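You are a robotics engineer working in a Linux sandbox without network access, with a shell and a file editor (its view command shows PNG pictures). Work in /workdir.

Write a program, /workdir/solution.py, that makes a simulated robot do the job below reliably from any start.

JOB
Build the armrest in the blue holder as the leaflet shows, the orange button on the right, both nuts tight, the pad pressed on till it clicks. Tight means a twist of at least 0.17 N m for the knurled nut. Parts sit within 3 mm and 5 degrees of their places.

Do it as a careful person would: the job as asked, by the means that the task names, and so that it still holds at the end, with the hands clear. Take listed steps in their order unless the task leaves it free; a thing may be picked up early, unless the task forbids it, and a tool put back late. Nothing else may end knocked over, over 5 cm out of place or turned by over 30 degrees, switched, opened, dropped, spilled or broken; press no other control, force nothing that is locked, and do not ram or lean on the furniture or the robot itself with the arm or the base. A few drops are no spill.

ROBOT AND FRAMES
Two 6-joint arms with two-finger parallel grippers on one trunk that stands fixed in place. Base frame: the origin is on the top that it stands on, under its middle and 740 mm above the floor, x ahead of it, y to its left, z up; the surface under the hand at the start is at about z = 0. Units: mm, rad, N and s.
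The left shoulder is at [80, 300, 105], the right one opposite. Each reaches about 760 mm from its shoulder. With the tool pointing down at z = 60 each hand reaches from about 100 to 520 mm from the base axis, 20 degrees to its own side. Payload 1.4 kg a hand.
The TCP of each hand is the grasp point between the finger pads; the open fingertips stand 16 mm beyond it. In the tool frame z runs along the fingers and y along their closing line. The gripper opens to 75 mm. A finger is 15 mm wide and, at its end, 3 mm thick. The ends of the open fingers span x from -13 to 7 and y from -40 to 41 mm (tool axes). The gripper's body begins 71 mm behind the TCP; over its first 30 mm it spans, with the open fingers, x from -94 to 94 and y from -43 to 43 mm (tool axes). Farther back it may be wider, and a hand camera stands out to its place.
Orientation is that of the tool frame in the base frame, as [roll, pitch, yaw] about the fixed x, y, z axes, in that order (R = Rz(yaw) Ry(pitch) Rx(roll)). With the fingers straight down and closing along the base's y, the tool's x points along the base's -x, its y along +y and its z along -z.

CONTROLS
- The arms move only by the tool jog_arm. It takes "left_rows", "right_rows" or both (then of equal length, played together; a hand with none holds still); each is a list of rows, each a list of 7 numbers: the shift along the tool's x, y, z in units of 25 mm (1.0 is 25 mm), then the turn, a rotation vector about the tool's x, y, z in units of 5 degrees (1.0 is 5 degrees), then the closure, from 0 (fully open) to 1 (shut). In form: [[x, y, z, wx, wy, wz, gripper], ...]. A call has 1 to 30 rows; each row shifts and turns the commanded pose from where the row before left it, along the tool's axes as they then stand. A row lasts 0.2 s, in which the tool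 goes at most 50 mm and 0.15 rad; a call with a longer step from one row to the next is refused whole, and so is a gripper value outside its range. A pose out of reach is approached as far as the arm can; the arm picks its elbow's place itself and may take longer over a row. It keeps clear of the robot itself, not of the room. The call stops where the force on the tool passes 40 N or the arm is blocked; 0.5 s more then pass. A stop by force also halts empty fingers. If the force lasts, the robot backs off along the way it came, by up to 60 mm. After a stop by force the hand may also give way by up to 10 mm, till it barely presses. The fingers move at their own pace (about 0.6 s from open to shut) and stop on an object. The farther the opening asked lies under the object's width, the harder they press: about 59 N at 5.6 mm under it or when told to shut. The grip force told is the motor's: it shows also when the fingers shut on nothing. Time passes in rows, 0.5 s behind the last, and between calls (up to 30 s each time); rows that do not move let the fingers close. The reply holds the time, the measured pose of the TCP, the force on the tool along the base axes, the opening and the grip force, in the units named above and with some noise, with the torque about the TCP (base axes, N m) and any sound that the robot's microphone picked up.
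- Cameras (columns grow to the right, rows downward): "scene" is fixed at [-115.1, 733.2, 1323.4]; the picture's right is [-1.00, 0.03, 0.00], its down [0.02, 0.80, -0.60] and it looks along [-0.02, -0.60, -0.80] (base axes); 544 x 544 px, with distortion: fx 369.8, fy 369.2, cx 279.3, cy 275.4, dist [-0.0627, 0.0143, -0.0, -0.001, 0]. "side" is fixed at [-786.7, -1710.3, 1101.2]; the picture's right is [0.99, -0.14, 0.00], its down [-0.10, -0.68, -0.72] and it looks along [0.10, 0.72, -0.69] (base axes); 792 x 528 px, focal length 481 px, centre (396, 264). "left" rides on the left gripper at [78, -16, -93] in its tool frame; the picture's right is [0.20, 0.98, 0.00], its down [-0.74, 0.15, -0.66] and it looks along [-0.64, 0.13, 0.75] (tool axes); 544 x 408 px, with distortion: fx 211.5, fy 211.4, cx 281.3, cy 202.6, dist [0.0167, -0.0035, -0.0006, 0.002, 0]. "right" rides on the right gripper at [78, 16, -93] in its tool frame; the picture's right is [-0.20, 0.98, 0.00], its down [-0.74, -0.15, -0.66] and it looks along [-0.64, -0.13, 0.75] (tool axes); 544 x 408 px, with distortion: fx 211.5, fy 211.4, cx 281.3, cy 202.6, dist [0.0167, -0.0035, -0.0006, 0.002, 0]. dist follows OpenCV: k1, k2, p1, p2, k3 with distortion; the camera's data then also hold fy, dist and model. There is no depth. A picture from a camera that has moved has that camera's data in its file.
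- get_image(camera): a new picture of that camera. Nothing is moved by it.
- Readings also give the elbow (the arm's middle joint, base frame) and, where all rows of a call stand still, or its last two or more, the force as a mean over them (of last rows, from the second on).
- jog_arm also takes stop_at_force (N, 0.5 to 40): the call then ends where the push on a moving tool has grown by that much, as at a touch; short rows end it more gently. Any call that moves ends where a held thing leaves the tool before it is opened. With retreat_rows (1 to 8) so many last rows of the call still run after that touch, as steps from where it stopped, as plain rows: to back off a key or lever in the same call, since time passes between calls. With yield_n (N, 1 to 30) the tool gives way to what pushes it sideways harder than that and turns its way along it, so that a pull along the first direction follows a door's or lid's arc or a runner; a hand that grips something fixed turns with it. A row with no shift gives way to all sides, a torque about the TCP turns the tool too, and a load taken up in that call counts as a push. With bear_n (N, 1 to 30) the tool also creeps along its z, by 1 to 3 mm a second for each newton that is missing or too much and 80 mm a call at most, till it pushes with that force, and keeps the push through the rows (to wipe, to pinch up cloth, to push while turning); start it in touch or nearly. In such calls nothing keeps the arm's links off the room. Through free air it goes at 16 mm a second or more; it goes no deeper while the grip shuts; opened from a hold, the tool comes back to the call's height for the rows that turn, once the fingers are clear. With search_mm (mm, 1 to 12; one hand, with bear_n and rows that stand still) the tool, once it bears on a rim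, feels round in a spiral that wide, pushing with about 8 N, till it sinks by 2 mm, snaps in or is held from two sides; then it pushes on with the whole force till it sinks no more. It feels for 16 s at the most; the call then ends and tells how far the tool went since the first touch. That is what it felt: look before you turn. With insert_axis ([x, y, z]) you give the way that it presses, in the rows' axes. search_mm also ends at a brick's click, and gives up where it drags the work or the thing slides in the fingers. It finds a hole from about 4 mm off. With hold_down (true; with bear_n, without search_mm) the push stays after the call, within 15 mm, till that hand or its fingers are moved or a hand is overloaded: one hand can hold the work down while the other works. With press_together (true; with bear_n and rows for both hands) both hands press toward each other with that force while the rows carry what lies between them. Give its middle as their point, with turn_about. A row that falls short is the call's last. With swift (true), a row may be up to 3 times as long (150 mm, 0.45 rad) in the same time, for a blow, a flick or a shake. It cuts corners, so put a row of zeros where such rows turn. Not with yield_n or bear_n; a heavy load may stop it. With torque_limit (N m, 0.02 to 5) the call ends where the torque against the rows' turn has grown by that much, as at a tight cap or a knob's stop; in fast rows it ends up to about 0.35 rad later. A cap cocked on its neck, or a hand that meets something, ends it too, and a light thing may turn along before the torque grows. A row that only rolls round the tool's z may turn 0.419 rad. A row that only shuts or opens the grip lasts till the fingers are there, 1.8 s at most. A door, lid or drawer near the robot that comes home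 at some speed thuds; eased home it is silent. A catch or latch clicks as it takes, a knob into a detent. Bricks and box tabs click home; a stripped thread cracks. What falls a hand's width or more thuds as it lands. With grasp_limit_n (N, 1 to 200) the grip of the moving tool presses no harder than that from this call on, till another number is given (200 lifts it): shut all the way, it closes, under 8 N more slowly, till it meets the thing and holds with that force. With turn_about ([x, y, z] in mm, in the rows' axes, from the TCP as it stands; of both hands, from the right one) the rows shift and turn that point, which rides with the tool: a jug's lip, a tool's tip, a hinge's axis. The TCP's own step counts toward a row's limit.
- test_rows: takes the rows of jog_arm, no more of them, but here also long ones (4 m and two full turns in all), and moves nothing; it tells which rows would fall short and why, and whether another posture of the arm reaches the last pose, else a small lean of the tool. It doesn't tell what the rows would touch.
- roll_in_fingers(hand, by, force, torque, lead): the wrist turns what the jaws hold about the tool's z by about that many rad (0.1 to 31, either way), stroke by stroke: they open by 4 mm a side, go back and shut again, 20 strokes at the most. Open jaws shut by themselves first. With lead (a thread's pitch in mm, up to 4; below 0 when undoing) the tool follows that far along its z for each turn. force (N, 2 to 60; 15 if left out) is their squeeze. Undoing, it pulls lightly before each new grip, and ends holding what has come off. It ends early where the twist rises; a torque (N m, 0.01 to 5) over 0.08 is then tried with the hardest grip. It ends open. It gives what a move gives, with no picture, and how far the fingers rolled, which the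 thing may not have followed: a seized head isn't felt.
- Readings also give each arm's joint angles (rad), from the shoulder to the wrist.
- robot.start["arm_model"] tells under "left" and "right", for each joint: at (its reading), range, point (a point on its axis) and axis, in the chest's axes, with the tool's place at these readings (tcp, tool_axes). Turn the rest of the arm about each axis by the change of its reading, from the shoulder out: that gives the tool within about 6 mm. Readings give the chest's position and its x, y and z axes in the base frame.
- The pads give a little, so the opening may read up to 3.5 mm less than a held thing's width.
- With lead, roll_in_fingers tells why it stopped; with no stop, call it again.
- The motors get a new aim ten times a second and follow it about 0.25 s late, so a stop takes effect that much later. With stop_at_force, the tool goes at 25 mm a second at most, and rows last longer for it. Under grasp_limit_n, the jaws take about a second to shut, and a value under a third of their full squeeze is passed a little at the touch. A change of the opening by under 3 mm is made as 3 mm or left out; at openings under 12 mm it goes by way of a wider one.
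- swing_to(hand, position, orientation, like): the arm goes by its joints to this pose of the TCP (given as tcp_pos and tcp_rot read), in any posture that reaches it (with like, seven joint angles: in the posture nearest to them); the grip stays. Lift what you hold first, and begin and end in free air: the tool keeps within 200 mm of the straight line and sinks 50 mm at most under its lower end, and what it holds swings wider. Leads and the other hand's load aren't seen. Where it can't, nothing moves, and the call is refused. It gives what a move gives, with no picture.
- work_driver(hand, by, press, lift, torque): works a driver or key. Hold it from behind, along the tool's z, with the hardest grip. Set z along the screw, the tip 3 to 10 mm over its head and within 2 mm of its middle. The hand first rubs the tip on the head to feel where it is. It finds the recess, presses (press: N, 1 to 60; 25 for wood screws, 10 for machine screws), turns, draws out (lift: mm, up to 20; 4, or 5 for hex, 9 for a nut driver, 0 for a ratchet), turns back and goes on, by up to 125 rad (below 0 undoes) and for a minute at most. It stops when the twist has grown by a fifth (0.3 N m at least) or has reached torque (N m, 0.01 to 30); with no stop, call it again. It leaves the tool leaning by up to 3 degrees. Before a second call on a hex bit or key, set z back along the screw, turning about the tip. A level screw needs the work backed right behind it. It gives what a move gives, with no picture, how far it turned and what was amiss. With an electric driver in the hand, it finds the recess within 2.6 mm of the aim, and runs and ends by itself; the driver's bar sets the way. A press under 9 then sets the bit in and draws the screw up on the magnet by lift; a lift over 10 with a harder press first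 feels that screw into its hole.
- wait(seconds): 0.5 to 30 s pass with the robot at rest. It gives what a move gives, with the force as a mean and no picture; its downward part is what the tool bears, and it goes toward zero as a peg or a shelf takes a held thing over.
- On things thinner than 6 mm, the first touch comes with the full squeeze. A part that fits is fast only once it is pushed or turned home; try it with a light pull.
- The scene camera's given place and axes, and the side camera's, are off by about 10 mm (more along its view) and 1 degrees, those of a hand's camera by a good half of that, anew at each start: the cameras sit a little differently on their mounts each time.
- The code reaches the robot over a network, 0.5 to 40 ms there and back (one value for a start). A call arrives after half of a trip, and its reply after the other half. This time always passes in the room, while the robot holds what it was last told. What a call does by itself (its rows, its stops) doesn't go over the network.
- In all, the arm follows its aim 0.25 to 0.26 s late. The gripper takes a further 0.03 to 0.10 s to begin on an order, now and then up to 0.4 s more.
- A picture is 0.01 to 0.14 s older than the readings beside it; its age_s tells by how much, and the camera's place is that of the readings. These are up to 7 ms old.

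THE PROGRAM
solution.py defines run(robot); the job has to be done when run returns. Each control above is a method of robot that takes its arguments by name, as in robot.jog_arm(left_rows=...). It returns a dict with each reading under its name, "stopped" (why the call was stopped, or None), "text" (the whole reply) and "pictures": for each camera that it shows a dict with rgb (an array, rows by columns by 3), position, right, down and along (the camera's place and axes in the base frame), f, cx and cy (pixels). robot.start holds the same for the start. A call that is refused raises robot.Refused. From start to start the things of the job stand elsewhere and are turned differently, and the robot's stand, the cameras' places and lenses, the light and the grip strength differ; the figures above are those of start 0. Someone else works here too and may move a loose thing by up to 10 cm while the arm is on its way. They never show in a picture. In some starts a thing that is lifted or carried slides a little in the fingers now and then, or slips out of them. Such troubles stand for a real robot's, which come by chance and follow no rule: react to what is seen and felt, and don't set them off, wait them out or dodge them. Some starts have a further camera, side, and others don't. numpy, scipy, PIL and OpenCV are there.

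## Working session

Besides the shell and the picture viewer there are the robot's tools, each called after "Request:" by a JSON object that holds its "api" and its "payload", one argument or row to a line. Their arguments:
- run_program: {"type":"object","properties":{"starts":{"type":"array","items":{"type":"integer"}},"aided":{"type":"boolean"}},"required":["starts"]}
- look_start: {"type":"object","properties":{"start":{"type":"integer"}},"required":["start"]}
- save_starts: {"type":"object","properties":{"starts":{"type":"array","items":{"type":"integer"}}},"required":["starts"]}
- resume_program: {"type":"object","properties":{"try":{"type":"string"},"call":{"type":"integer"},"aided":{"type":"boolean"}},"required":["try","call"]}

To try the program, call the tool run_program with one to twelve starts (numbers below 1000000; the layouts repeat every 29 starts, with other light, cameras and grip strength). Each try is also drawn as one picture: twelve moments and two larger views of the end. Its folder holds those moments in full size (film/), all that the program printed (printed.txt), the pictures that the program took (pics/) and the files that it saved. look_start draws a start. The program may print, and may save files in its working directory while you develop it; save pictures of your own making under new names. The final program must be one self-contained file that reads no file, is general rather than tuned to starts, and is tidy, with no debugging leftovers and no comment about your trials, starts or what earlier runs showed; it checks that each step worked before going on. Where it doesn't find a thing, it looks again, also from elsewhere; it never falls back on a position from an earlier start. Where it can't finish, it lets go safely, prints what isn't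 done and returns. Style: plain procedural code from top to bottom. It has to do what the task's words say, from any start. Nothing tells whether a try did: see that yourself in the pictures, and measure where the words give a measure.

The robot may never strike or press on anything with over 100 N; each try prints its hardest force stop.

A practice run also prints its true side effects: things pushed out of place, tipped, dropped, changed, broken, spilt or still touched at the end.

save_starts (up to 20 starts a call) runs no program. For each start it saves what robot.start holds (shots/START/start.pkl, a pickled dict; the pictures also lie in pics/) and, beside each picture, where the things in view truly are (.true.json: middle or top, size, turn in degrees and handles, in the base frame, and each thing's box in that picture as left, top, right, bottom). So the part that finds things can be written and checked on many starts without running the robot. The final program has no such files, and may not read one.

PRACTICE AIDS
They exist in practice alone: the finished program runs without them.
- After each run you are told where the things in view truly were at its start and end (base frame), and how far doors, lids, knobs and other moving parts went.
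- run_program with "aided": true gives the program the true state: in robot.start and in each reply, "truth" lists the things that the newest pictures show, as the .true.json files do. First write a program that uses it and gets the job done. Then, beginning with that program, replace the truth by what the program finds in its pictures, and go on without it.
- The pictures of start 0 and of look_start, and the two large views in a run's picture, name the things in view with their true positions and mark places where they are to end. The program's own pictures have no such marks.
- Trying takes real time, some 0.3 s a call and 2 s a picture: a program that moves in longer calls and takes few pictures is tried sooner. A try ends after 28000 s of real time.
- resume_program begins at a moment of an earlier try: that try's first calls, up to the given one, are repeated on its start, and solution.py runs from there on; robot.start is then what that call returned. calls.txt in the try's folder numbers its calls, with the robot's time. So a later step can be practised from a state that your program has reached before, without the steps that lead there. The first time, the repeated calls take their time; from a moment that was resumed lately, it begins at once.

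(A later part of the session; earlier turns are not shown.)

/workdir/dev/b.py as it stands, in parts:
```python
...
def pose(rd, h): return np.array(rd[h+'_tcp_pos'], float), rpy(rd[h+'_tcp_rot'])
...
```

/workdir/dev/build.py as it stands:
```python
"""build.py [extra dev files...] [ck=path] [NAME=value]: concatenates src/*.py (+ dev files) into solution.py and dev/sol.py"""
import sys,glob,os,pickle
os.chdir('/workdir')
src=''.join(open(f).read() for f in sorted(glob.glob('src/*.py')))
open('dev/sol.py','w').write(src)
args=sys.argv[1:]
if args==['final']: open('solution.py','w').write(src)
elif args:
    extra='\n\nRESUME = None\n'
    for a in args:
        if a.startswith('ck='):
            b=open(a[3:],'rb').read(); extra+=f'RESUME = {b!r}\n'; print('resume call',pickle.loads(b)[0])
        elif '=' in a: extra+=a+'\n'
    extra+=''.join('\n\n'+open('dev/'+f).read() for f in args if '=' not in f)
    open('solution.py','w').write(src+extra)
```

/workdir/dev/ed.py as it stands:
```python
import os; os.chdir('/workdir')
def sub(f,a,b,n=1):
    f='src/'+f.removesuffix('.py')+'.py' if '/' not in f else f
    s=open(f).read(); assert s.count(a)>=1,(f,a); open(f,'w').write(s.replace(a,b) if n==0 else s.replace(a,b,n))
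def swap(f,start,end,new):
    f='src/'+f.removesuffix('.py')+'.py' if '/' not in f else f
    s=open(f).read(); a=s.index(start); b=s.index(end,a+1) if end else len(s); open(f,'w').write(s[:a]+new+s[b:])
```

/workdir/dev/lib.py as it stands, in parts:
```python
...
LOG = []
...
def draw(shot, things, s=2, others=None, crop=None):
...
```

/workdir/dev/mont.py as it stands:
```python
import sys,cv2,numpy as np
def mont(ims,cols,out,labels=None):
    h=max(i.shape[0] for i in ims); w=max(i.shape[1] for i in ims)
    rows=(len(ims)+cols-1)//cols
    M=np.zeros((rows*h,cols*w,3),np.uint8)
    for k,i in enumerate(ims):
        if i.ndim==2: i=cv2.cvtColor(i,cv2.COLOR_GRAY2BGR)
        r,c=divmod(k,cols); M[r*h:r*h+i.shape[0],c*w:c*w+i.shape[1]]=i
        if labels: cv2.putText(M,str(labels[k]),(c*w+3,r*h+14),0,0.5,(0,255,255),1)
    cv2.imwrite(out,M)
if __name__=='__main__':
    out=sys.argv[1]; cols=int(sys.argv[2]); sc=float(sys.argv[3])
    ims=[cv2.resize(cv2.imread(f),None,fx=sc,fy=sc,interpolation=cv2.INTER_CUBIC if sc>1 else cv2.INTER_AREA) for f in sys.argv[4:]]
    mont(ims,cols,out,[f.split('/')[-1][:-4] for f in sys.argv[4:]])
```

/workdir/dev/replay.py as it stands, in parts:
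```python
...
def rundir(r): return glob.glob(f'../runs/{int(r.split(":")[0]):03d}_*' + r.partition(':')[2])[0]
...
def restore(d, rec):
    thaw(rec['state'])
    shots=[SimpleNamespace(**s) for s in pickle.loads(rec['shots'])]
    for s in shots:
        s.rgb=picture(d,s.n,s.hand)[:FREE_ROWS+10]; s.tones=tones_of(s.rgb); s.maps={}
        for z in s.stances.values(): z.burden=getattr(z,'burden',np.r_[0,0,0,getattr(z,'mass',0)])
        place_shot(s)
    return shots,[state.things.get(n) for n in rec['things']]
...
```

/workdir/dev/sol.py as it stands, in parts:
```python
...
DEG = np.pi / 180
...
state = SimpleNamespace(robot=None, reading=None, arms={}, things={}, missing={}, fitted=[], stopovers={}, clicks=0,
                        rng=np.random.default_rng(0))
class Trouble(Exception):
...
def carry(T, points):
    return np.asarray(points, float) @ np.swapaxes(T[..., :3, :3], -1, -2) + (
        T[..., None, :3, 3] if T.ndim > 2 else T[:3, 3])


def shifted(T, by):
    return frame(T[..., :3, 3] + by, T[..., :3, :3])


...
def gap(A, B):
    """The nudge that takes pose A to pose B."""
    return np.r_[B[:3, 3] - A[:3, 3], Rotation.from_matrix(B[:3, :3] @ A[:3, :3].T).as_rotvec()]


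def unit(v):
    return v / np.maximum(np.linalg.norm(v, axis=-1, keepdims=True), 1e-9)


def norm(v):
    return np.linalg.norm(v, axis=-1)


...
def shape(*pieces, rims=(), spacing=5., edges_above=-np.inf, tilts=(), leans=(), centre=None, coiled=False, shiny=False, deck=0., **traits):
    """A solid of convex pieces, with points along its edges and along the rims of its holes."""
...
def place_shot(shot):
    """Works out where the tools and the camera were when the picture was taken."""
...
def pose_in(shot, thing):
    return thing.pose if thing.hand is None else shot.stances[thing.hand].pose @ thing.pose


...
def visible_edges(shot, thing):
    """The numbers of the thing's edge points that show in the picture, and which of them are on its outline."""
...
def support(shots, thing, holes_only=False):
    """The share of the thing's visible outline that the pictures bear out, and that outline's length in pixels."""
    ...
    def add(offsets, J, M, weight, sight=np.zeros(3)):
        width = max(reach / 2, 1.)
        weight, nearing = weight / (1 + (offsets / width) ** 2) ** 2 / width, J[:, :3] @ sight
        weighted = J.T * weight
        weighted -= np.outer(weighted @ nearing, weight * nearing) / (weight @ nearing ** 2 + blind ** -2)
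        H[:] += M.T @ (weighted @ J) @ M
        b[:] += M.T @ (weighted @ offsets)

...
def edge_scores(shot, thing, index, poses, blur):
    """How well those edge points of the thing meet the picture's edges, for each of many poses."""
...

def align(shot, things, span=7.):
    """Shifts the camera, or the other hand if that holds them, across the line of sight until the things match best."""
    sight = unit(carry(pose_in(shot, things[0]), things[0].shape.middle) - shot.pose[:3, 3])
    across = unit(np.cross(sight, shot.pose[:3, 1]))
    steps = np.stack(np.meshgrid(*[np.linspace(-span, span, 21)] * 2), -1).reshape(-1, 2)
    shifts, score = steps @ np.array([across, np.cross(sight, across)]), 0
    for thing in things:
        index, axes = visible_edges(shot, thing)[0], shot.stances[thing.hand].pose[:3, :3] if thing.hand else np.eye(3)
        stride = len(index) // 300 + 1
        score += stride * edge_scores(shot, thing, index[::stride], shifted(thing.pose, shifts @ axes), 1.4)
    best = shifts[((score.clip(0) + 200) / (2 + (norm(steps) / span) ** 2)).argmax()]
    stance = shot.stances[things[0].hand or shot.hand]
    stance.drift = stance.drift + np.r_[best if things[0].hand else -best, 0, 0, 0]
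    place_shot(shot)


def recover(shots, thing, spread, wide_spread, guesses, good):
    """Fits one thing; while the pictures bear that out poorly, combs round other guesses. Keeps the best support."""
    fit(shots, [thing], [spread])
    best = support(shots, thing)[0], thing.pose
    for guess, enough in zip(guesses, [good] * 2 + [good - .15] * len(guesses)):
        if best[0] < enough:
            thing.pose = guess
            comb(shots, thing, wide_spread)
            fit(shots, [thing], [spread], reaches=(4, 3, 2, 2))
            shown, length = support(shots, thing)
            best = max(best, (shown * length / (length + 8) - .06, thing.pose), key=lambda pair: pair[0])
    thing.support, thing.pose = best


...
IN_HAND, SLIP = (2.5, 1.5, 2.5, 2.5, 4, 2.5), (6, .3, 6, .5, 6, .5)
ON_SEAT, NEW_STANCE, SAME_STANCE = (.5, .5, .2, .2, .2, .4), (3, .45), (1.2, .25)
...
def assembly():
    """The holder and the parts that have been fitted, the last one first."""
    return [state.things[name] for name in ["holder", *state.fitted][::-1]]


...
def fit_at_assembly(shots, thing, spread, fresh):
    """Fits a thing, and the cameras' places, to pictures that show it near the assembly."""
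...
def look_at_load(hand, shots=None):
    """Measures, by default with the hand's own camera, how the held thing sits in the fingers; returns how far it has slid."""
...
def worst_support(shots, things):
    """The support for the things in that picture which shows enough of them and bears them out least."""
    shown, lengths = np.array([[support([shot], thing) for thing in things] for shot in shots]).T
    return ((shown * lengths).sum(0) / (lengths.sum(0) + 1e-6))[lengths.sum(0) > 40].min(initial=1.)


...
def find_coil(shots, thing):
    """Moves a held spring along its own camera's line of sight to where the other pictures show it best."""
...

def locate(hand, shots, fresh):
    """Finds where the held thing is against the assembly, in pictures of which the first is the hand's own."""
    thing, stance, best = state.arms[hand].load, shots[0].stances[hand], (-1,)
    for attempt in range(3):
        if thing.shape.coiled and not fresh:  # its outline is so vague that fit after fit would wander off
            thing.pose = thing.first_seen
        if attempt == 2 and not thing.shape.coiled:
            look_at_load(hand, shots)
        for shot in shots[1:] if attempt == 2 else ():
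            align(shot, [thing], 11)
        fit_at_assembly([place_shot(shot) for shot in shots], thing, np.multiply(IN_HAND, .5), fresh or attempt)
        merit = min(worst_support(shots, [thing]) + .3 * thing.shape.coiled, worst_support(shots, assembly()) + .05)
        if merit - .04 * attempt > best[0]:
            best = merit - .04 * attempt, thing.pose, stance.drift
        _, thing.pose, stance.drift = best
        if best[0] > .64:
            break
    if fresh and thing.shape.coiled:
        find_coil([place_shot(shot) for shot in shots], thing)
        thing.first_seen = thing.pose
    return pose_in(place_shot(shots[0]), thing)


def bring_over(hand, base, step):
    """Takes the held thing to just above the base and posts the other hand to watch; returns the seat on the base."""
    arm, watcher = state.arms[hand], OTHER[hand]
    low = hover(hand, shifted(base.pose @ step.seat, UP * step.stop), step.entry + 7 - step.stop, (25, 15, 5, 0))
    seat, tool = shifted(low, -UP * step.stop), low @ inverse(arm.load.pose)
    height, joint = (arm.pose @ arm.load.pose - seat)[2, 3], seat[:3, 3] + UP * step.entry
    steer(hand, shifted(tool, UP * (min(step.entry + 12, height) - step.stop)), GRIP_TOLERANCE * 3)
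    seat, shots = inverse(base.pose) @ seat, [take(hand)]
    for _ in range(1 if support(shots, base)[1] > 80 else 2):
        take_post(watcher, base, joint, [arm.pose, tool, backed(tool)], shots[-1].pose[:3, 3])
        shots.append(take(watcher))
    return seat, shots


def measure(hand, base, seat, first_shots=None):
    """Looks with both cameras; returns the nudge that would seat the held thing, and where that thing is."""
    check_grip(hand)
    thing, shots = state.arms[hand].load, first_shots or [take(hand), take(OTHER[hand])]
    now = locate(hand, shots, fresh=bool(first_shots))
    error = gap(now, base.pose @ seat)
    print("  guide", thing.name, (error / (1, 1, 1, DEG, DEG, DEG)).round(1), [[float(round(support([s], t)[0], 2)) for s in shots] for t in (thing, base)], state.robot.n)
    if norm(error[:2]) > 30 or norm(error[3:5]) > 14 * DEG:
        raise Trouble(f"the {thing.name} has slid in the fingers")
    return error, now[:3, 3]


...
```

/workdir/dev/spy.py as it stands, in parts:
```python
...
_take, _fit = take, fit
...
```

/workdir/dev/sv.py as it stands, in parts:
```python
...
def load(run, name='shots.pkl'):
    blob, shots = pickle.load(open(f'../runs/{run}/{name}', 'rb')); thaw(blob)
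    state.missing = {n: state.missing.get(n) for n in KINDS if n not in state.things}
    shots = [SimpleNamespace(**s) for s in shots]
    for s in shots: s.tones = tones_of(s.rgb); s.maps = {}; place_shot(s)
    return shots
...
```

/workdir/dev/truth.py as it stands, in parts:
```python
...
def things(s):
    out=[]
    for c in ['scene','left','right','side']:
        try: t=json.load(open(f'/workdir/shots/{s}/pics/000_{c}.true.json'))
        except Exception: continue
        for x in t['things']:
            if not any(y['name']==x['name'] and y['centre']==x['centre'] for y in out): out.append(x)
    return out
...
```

View /workdir/view/a.png

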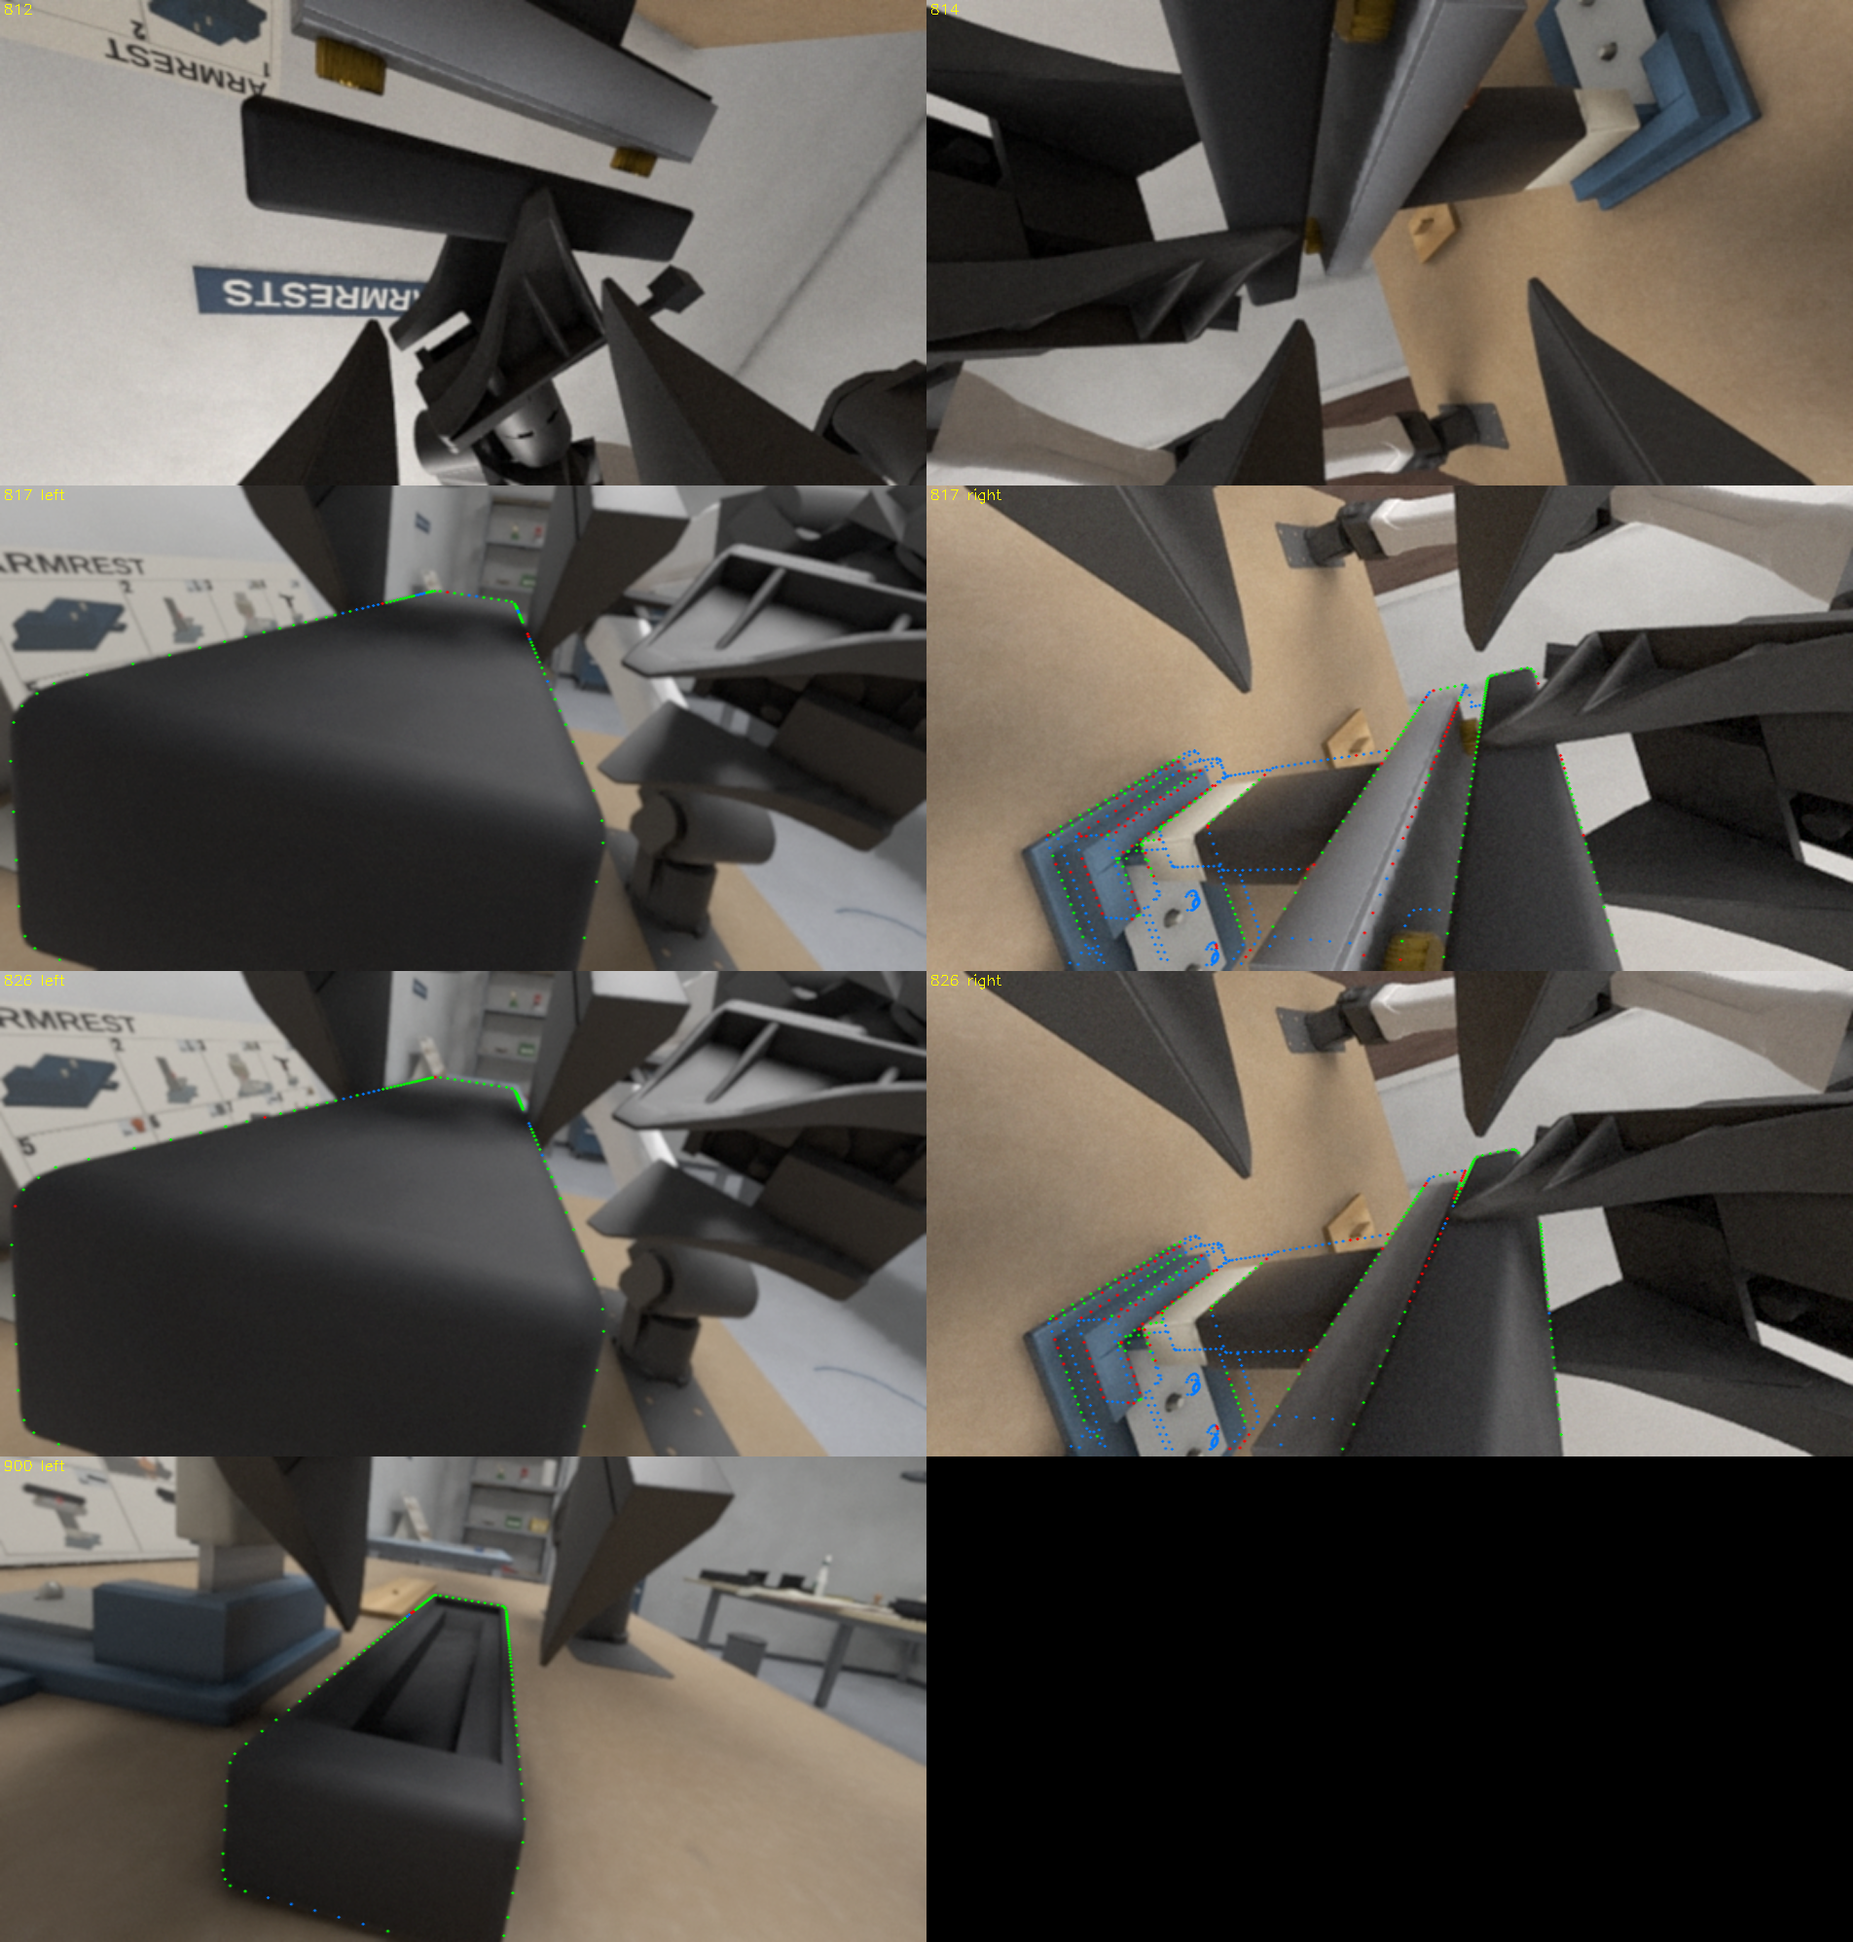

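```bash
cd /workdir/dev && export OPENBLAS_NUM_THREADS=1 && cat > t8.py <<'E'
import sys
A=sys.argv; sys.argv=['x']; __name__='m'; exec(open('replay.py').read())
d=rundir('49:170'); LOG,F=pickle.load(open(d+'/log.pkl','rb'))
rec=[f for f in F if f['n']==817][0]; shots,things=restore(d,rec)
print({h: (s.drift/(1,1,1,DEG,DEG,DEG)) for h,s in shots[1].stances.items()})
ims=[draw(shots[1],things,s=1.75)]; lab=['as was']
for s in shots[1].stances.values(): s.drift=np.zeros(6)
place_shot(shots[1]); ims.append(draw(shots[1],things,s=1.75)); lab.append('no drift')
print(support(shots[1:],state.things['holder']), worst_support(shots,assembly()))
align(shots[1], assembly()); print(shots[1].stances['right'].drift); ims.append(draw(shots[1],things,s=1.75)); lab.append('aligned')
_fit(shots,things,rec['spreads'],(7,6,5,4,3,2,2),NEW_STANCE,blind=.3); ims.append(draw(shots[1],things,s=1.75)); lab.append('fit')
print({h: (s.drift/(1,1,1,DEG,DEG,DEG)) for h,s in shots[1].stances.items()}, worst_support(shots,assembly()), worst_support(shots,things[:1]))
print({n: t.pose[:3,3] for n,t in state.things.items()})
mont(ims,2,'../view/a.png',lab)
E
python t8.py; cat ../src/b_shapes.py
```

```text
{'left': array([ 5.41, -3.24, -6.51, -0.56,  0.1 , -0.07]), 'right': array([ 4.16, -3.06,  1.75, -0.08,  0.02, -0.01])}
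(np.float64(0.22295793423851223), np.float64(576.8109915344218)) 0.2730365046020087
[1.57 0.47 5.36 0.   0.   0.  ]
{'left': array([-0.14,  0.59,  0.95, -0.55, -0.03,  0.09]), 'right': array([ 0.57, -0.66,  4.58,  0.73, -0.64,  0.6 ])} 0.6662211214499847 0.803373661673845
{'leaflet': array([ 619.01, -372.62,    0.85]), 'holder': array([275.16, -89.07,   0.27]), 'pad': array([ 9.07, -0.29, 18.68]), 'wall': array([ 728.31, -368.22,    1.08]), 'column': array([275.39, -89.23, 101.27]), 'board': array([ 265.02, -320.51,   -0.37]), 'stand': array([351.08, 214.87,  -0.31]), 'bracket': array([275.36, -88.82,  12.32]), 'sleeve': array([275.31, -89.4 ,  60.11]), 'button': array([ 277.76, -136.93,  179.63]), 'spring': array([ 277.4 , -137.68,  209.88]), 'cover': array([276.02, -90.29, 198.64]), 'first nut': array([ 277.77, -164.31,  225.23]), 'second nut': array([273.42, -14.46, 224.46])}


# ---------------------------------------------------------------- shapes

def block(x, y, z):
    """Corners of a box; a single number stands for a width that is centred on zero."""
    spans = [(-s / 2, s / 2) if np.isscalar(s) else s for s in (x, y, z)]
    return np.array(list(itertools.product(*spans)), float)


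def circle(x, y, z, diameter, sides=20):
    a = np.arange(sides) * 2 * np.pi / sides
    return np.c_[x + diameter / 2 * np.cos(a), y + diameter / 2 * np.sin(a), z + 0 * a]


def peg(x, y, *levels):
    """Corners of an upright round piece, given as (height, diameter) levels."""
    return np.vstack([circle(x, y, z, diameter) for z, diameter in levels])


def oblong(x, y, z):
    return block(x, y, (z, z))[[0, 4, 6, 2]]


def rounded(x, y, z, radius):
    """Corners of a box from height zero to z whose edges are all rounded."""
    a, b = (angles.ravel() for angles in np.meshgrid(*[np.arange(4) * np.pi / 6] * 2))
    bulge = np.unique(np.c_[np.cos(a) * np.cos(b), np.cos(a) * np.sin(b), np.sin(a)].round(6), axis=0)
    return np.vstack([corner + np.sign(corner) * (bulge - 1) * radius for corner in block(x, y, z)]) + UP * z / 2


def tube(x, y, z, radius):
    """Corners of a box from height zero to z whose upright edges are rounded."""
    corners = rounded(x, y, z, radius)
    return np.c_[corners[:, :2], np.where(corners[:, 2] > z / 2, z, 0)][abs(abs(corners[:, 2] - z / 2) - z / 2 + radius) < .01]


def bevelled(x, y, z, bevel):
    """Corners of a box whose top edges are cut off."""
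    return np.vstack([block(x, y, (z[0], z[1] - bevel)), oblong(np.add(x, (bevel, -bevel)), np.add(y, (bevel, -bevel)), z[1])])


def facets(corners):
    """The planes of a convex piece and its edges, each with the normals of the faces on both sides."""
    hull = ConvexHull(corners)
    edges = []
    for i, (triangle, neighbours) in enumerate(zip(hull.simplices, hull.neighbors)):
        for k, j in enumerate(neighbours):
            if i < j and hull.equations[i, :3] @ hull.equations[j, :3] < .999:
                edges.append((*corners[np.delete(triangle, k)], hull.equations[i, :3], hull.equations[j, :3]))
    return np.unique(hull.equations.round(4), axis=0), edges


def depth(pieces, points):
    """How far the points lie outside the nearest convex piece (below zero: inside)."""
    return np.min([(points @ planes[:, :-1].T + planes[:, -1]).max(-1) for planes in pieces], 0)


def shape(*pieces, rims=(), spacing=5., edges_above=-np.inf, tilts=(), leans=(), centre=None, coiled=False, shiny=False, deck=0., **traits):
    """A solid of convex pieces, with points along its edges and along the rims of its holes."""
    solids, edges = zip(*map(facets, pieces))
    edges = sum(edges, [])
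    for rim, side in rims:
        edges += [(a, b, side, side) for a, b in zip(rim, np.roll(rim, 1, 0))]
    rows = []
    for a, b, n1, n2 in edges:
        count = max(1, round(norm(b - a) / spacing))
        rows += [(a + (b - a) * (i + .5) / count, unit(b - a), n1, n2, np.full(3, norm(b - a) / count))
                 for i in range(count)]
    at, along, n1, n2, length = np.array(rows).transpose(1, 0, 2)
    on_rim = (n1 == n2).all(1)
    angles = (np.arange(8)[:, None, None] + .5) * np.pi / 4
    buried = (depth(solids, at + .4 * (np.cos(angles) * n1 + np.sin(angles) * np.cross(along, n1))) < 0).sum(0)
    sharp = on_rim | ((n1 * n2).sum(1) < .82)
    keep = (on_rim | np.where(sharp, (buried != 4) & (buried < 8), buried <= 4)) & (at[:, 2] > edges_above)
    corners = np.vstack(pieces)
    middle = (corners.min(0) + corners.max(0)) / 2
    outline = np.vstack([corners, at[keep]])
    outline = outline[np.unique((outline / 12).round(), axis=0, return_index=True)[1]]
    rests = [turn(axis, angle * DEG) for axis, angle in [(0, 0), *tilts, *leans]]
    rests = [frame(-np.r_[(R @ middle)[:2], (corners @ R[2]).min()], R) for R in rests]
    return SimpleNamespace(pieces=solids, rests=rests[:1 + len(tilts)], leans=rests[1 + len(tilts):], centre=middle if centre is None else np.array(centre, float),
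                            corners=corners, middle=middle, reach=norm(corners - middle).max(), outline=outline,
                           at=at[keep], along=along[keep], n1=n1[keep], n2=n2[keep], sharp=sharp[keep] & (not coiled), coiled=coiled, shiny=shiny, deck=deck,
                           length=length[keep, 0], on_rim=on_rim[keep], **traits)
```

View /workdir/view/a.png

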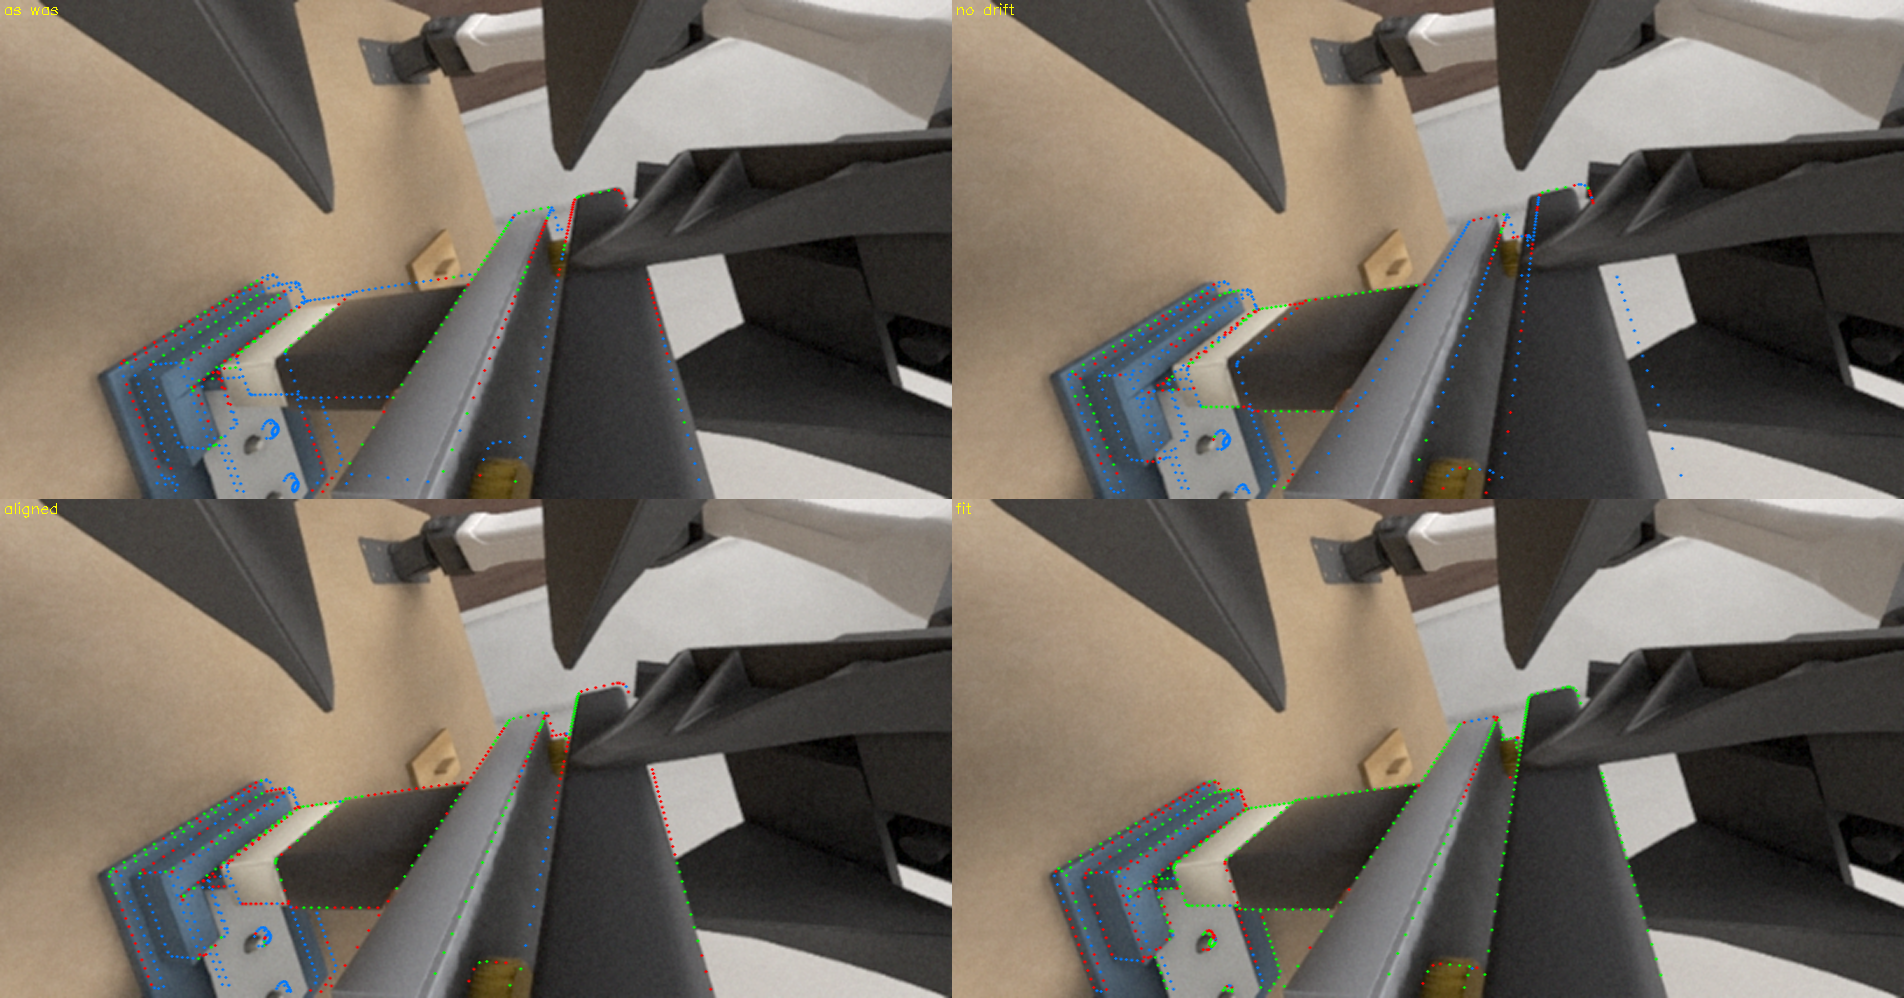

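```bash
cd /workdir/dev && export OPENBLAS_NUM_THREADS=1 && cp sol.py sol_old.py && cat > e.py <<'E'
from ed import *
swap('e_see', 'def align(', 'def recover(', '''def align(shot, things, span=7.):
    """Shifts the camera, or the other hand if that holds them, by up to span until the things match best."""
    sight = unit(carry(pose_in(shot, things[0]), things[0].shape.middle) - shot.pose[:3, 3])
    across = unit(np.cross(sight, shot.pose[:3, 1]))
    steps = np.stack(np.meshgrid(*[np.linspace(-1, 1, 17)] * 2, np.linspace(-.7, .7, 5)), -1).reshape(-1, 3)
    shifts, score = span * steps @ np.array([across, np.cross(sight, across), sight]), 0
    for thing in things:
        index, axes = visible_edges(shot, thing)[0], shot.stances[thing.hand].pose[:3, :3] if thing.hand else np.eye(3)
        stride = len(index) // 200 + 1
        score += stride * edge_scores(shot, thing, index[::stride], shifted(thing.pose, shifts @ axes), 1.4)
    best = shifts[((score.clip(0) + 200) / (3 + norm(steps) ** 2)).argmax()]
    stance = shot.stances[things[0].hand or shot.hand]
    stance.drift = stance.drift + np.r_[best if things[0].hand else -best, 0, 0, 0]
    place_shot(shot)


''')
swap('i_handle', 'def locate(', 'def bring_over(', '''def locate(hand, shots, fresh):
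    """Fits the held thing and the assembly to pictures of which the first is the hand's own; returns how well they agree."""
    thing, stances = state.arms[hand].load, [shot.stances[shot.hand] for shot in shots]
    parts = [thing, *assembly()]

    def estimate():
        return [part.pose for part in parts], [stance.drift for stance in stances]

    def go_back_to(poses, drifts):
        for part, pose in zip(parts, poses):
            part.pose = pose
        for stance, drift in zip(stances, drifts):
            stance.drift = drift
        for shot in shots:
            place_shot(shot)

    if thing.shape.coiled and not fresh:  # its outline is so vague that fit after fit would wander off
        thing.pose = thing.first_seen
    best = first = -1, *estimate()
    for attempt in range(3):
        if attempt == 1:
            go_back_to(first[1], [0 * drift for drift in first[2]])
        if attempt == 2 and not thing.shape.coiled:
            look_at_load(hand, shots)
        for shot in shots[1:] if attempt == 2 else ():
            align(shot, [thing], 11)
        fit_at_assembly(shots, thing, np.multiply(IN_HAND, .5), fresh or attempt)
        merit = min(worst_support(shots, [thing]) + .3 * thing.shape.coiled, worst_support(shots, assembly()) + .05)
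        if merit - .04 * attempt > best[0]:
            best = merit - .04 * attempt, *estimate()
        go_back_to(*best[1:])
        if best[0] > .64:
            break
    if fresh and thing.shape.coiled:
        find_coil(shots, thing)
        thing.first_seen = thing.pose
    return best[0]


''')
sub('i_handle', '''    now = locate(hand, shots, fresh=bool(first_shots))
    error = gap(now, base.pose @ seat)
''', '''    merit = locate(hand, shots, fresh=bool(first_shots))
    now = pose_in(shots[0], thing)
    error = gap(now, base.pose @ seat)
''')
sub('i_handle', 'for t in (thing, base)], state.robot.n)', 'for t in (thing, base)], round(merit, 2), state.robot.n)')
E
python e.py && python build.py && cat > t9.py <<'E'
import sys
A=sys.argv; sys.argv=['x']; __name__='m'; exec(open('replay.py').read())
import io, contextlib
for r in A[1:]:
    d=rundir(r); LOG,F=pickle.load(open(d+'/log.pkl','rb')); seen=set(); out={}
    for rec in F:
        if rec['n'] in seen or len(rec['things'])<2 or rec['n']>1000: continue
        shots,things=restore(d,rec)
        if len(shots)<2 or things[0].hand is None: continue
        seen.add(rec['n']); state.robot=SimpleNamespace(n=rec['n']); state.arms[things[0].hand].opening=75
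        things[0].first_seen=things[0].pose
        for s in shots: s.stances=shots[0].stances
        with contextlib.redirect_stdout(io.StringIO()): m=locate(things[0].hand,shots,False)
        a,b=worst_support(shots,things[:1]),worst_support(shots,assembly())
        out.setdefault(things[0].name,[]).append(f"{m*100:.0f}" if m>.55 else f"[{rec['n']} {a:.2f} {b:.2f}]")
    print(r, ' | '.join(k[:3]+' '+' '.join(v) for k,v in out.items()), flush=True)
E
(timeout 570 python t9.py 49:170 49:150 49:172 49:120 > o1.txt 2>&1 &  timeout 570 python t9.py 49:129 49:167 49:175 49:176 > o2.txt 2>&1; wait); cat o1.txt o2.txt
```

```text
49:170 bra 62 61 62 63 67 | sle 85 72 72 73 71 68 [157 0.54 0.64] | col 77 78 77 76 72 | but 80 74 79 | spr 80 82 82 85 84 85 85 85 85 83 | cov 71 81 67 64 76 64 76 | fir 82 77 78 67 | sec 80 81 82 82 | pad 70 66 73 62 68 70 [835 0.80 0.42] 79 80 81 83 83 82 80 81 83 83 78 83 83 84 83 83 83 83 83 84 83
49:150 bra 74 77 80 75 79 81 | sle 88 81 80 81 81 79 79 76 | col 73 75 73 77 78 84 | but 91 83 83 90 90 | spr 73 77 79 79 80 80 80 | cov 78 79 74 59 77 69 | fir 88 88 88 88 85 | sec 83 86 87 87 | pad 77 87 82 77 62 91 92 93 86 91 86 90 87 90 93 92
49:172 bra 73 72 72 71 75 | sle 88 75 77 76 76 76 73 72 66 | col 77 78 78 77 78 77 76 70 78 77 78 78 77 77 77 81 81 80 81 81 78 79 | but 87 78 75 78 81 81 | spr 93 76 77 77 75 | cov 81 83 81 82 82 80 | fir 85 79 81 83 | sec 76 76 77 78 78 | pad 86 82 74 81 86 73 72 84
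49:120 bra 72 72 68 71 74 | sle 81 71 77 71 66 72 63 | col 80 80 80 79 77 | but 88 84 84 85 | spr 86 82 60 | cov 81 82 81 81 | fir 79 79 77 75 | sec 80 76 79 77 | pad 79 81 70
49:129 bra 67 65 70 70 68 76 72 65 75 74 | sle 88 87 87 86 84 88 78 | col 80 81 80 79 79 79 | but 92 72 85 | spr 93 92 92 | cov 82 82 83 82 80 65 82 81 | fir 88 87 87 86 | sec 62 [624 0.92 0.49] 76 87 89 87 88 91 | pad 87 80 89 87 91 91
49:167 bra 60 70 67 72 72 70 | sle 84 75 76 75 75 75 62 61 | col 66 65 75 74 70 69 | but 82 79 82 82 | spr 88 85 85 | cov 75 79 75 75 74 | fir 77 72 74 72 77 78 | sec 79 75 79 80 78 | pad 81 85 84 77 71
49:175 bra 75 75 76 74 71 67 | sle 83 67 81 64 83 84 82 | col 72 67 72 73 | but 88 79 84 84 82 82 79 79 | spr 82 83 84 | cov 89 70 76 77 72 75 83 80 | fir 85 82 81 82 83 | sec 71 71 81 82 | pad 73 70 74 69 77 77
49:176 bra 76 80 82 76 77 76 81 70 71 | sle 84 82 81 87 83 85 85 68 75 | col 76 80 81 82 80 76 | but 90 90 89 88 90 | spr 96 58 91 90 | cov 84 90 92 69 83 | fir 88 86 86 85 | sec 86 82 87 | pad 72 67 70 74 85 64 89 86 73 95 80 95 97
```

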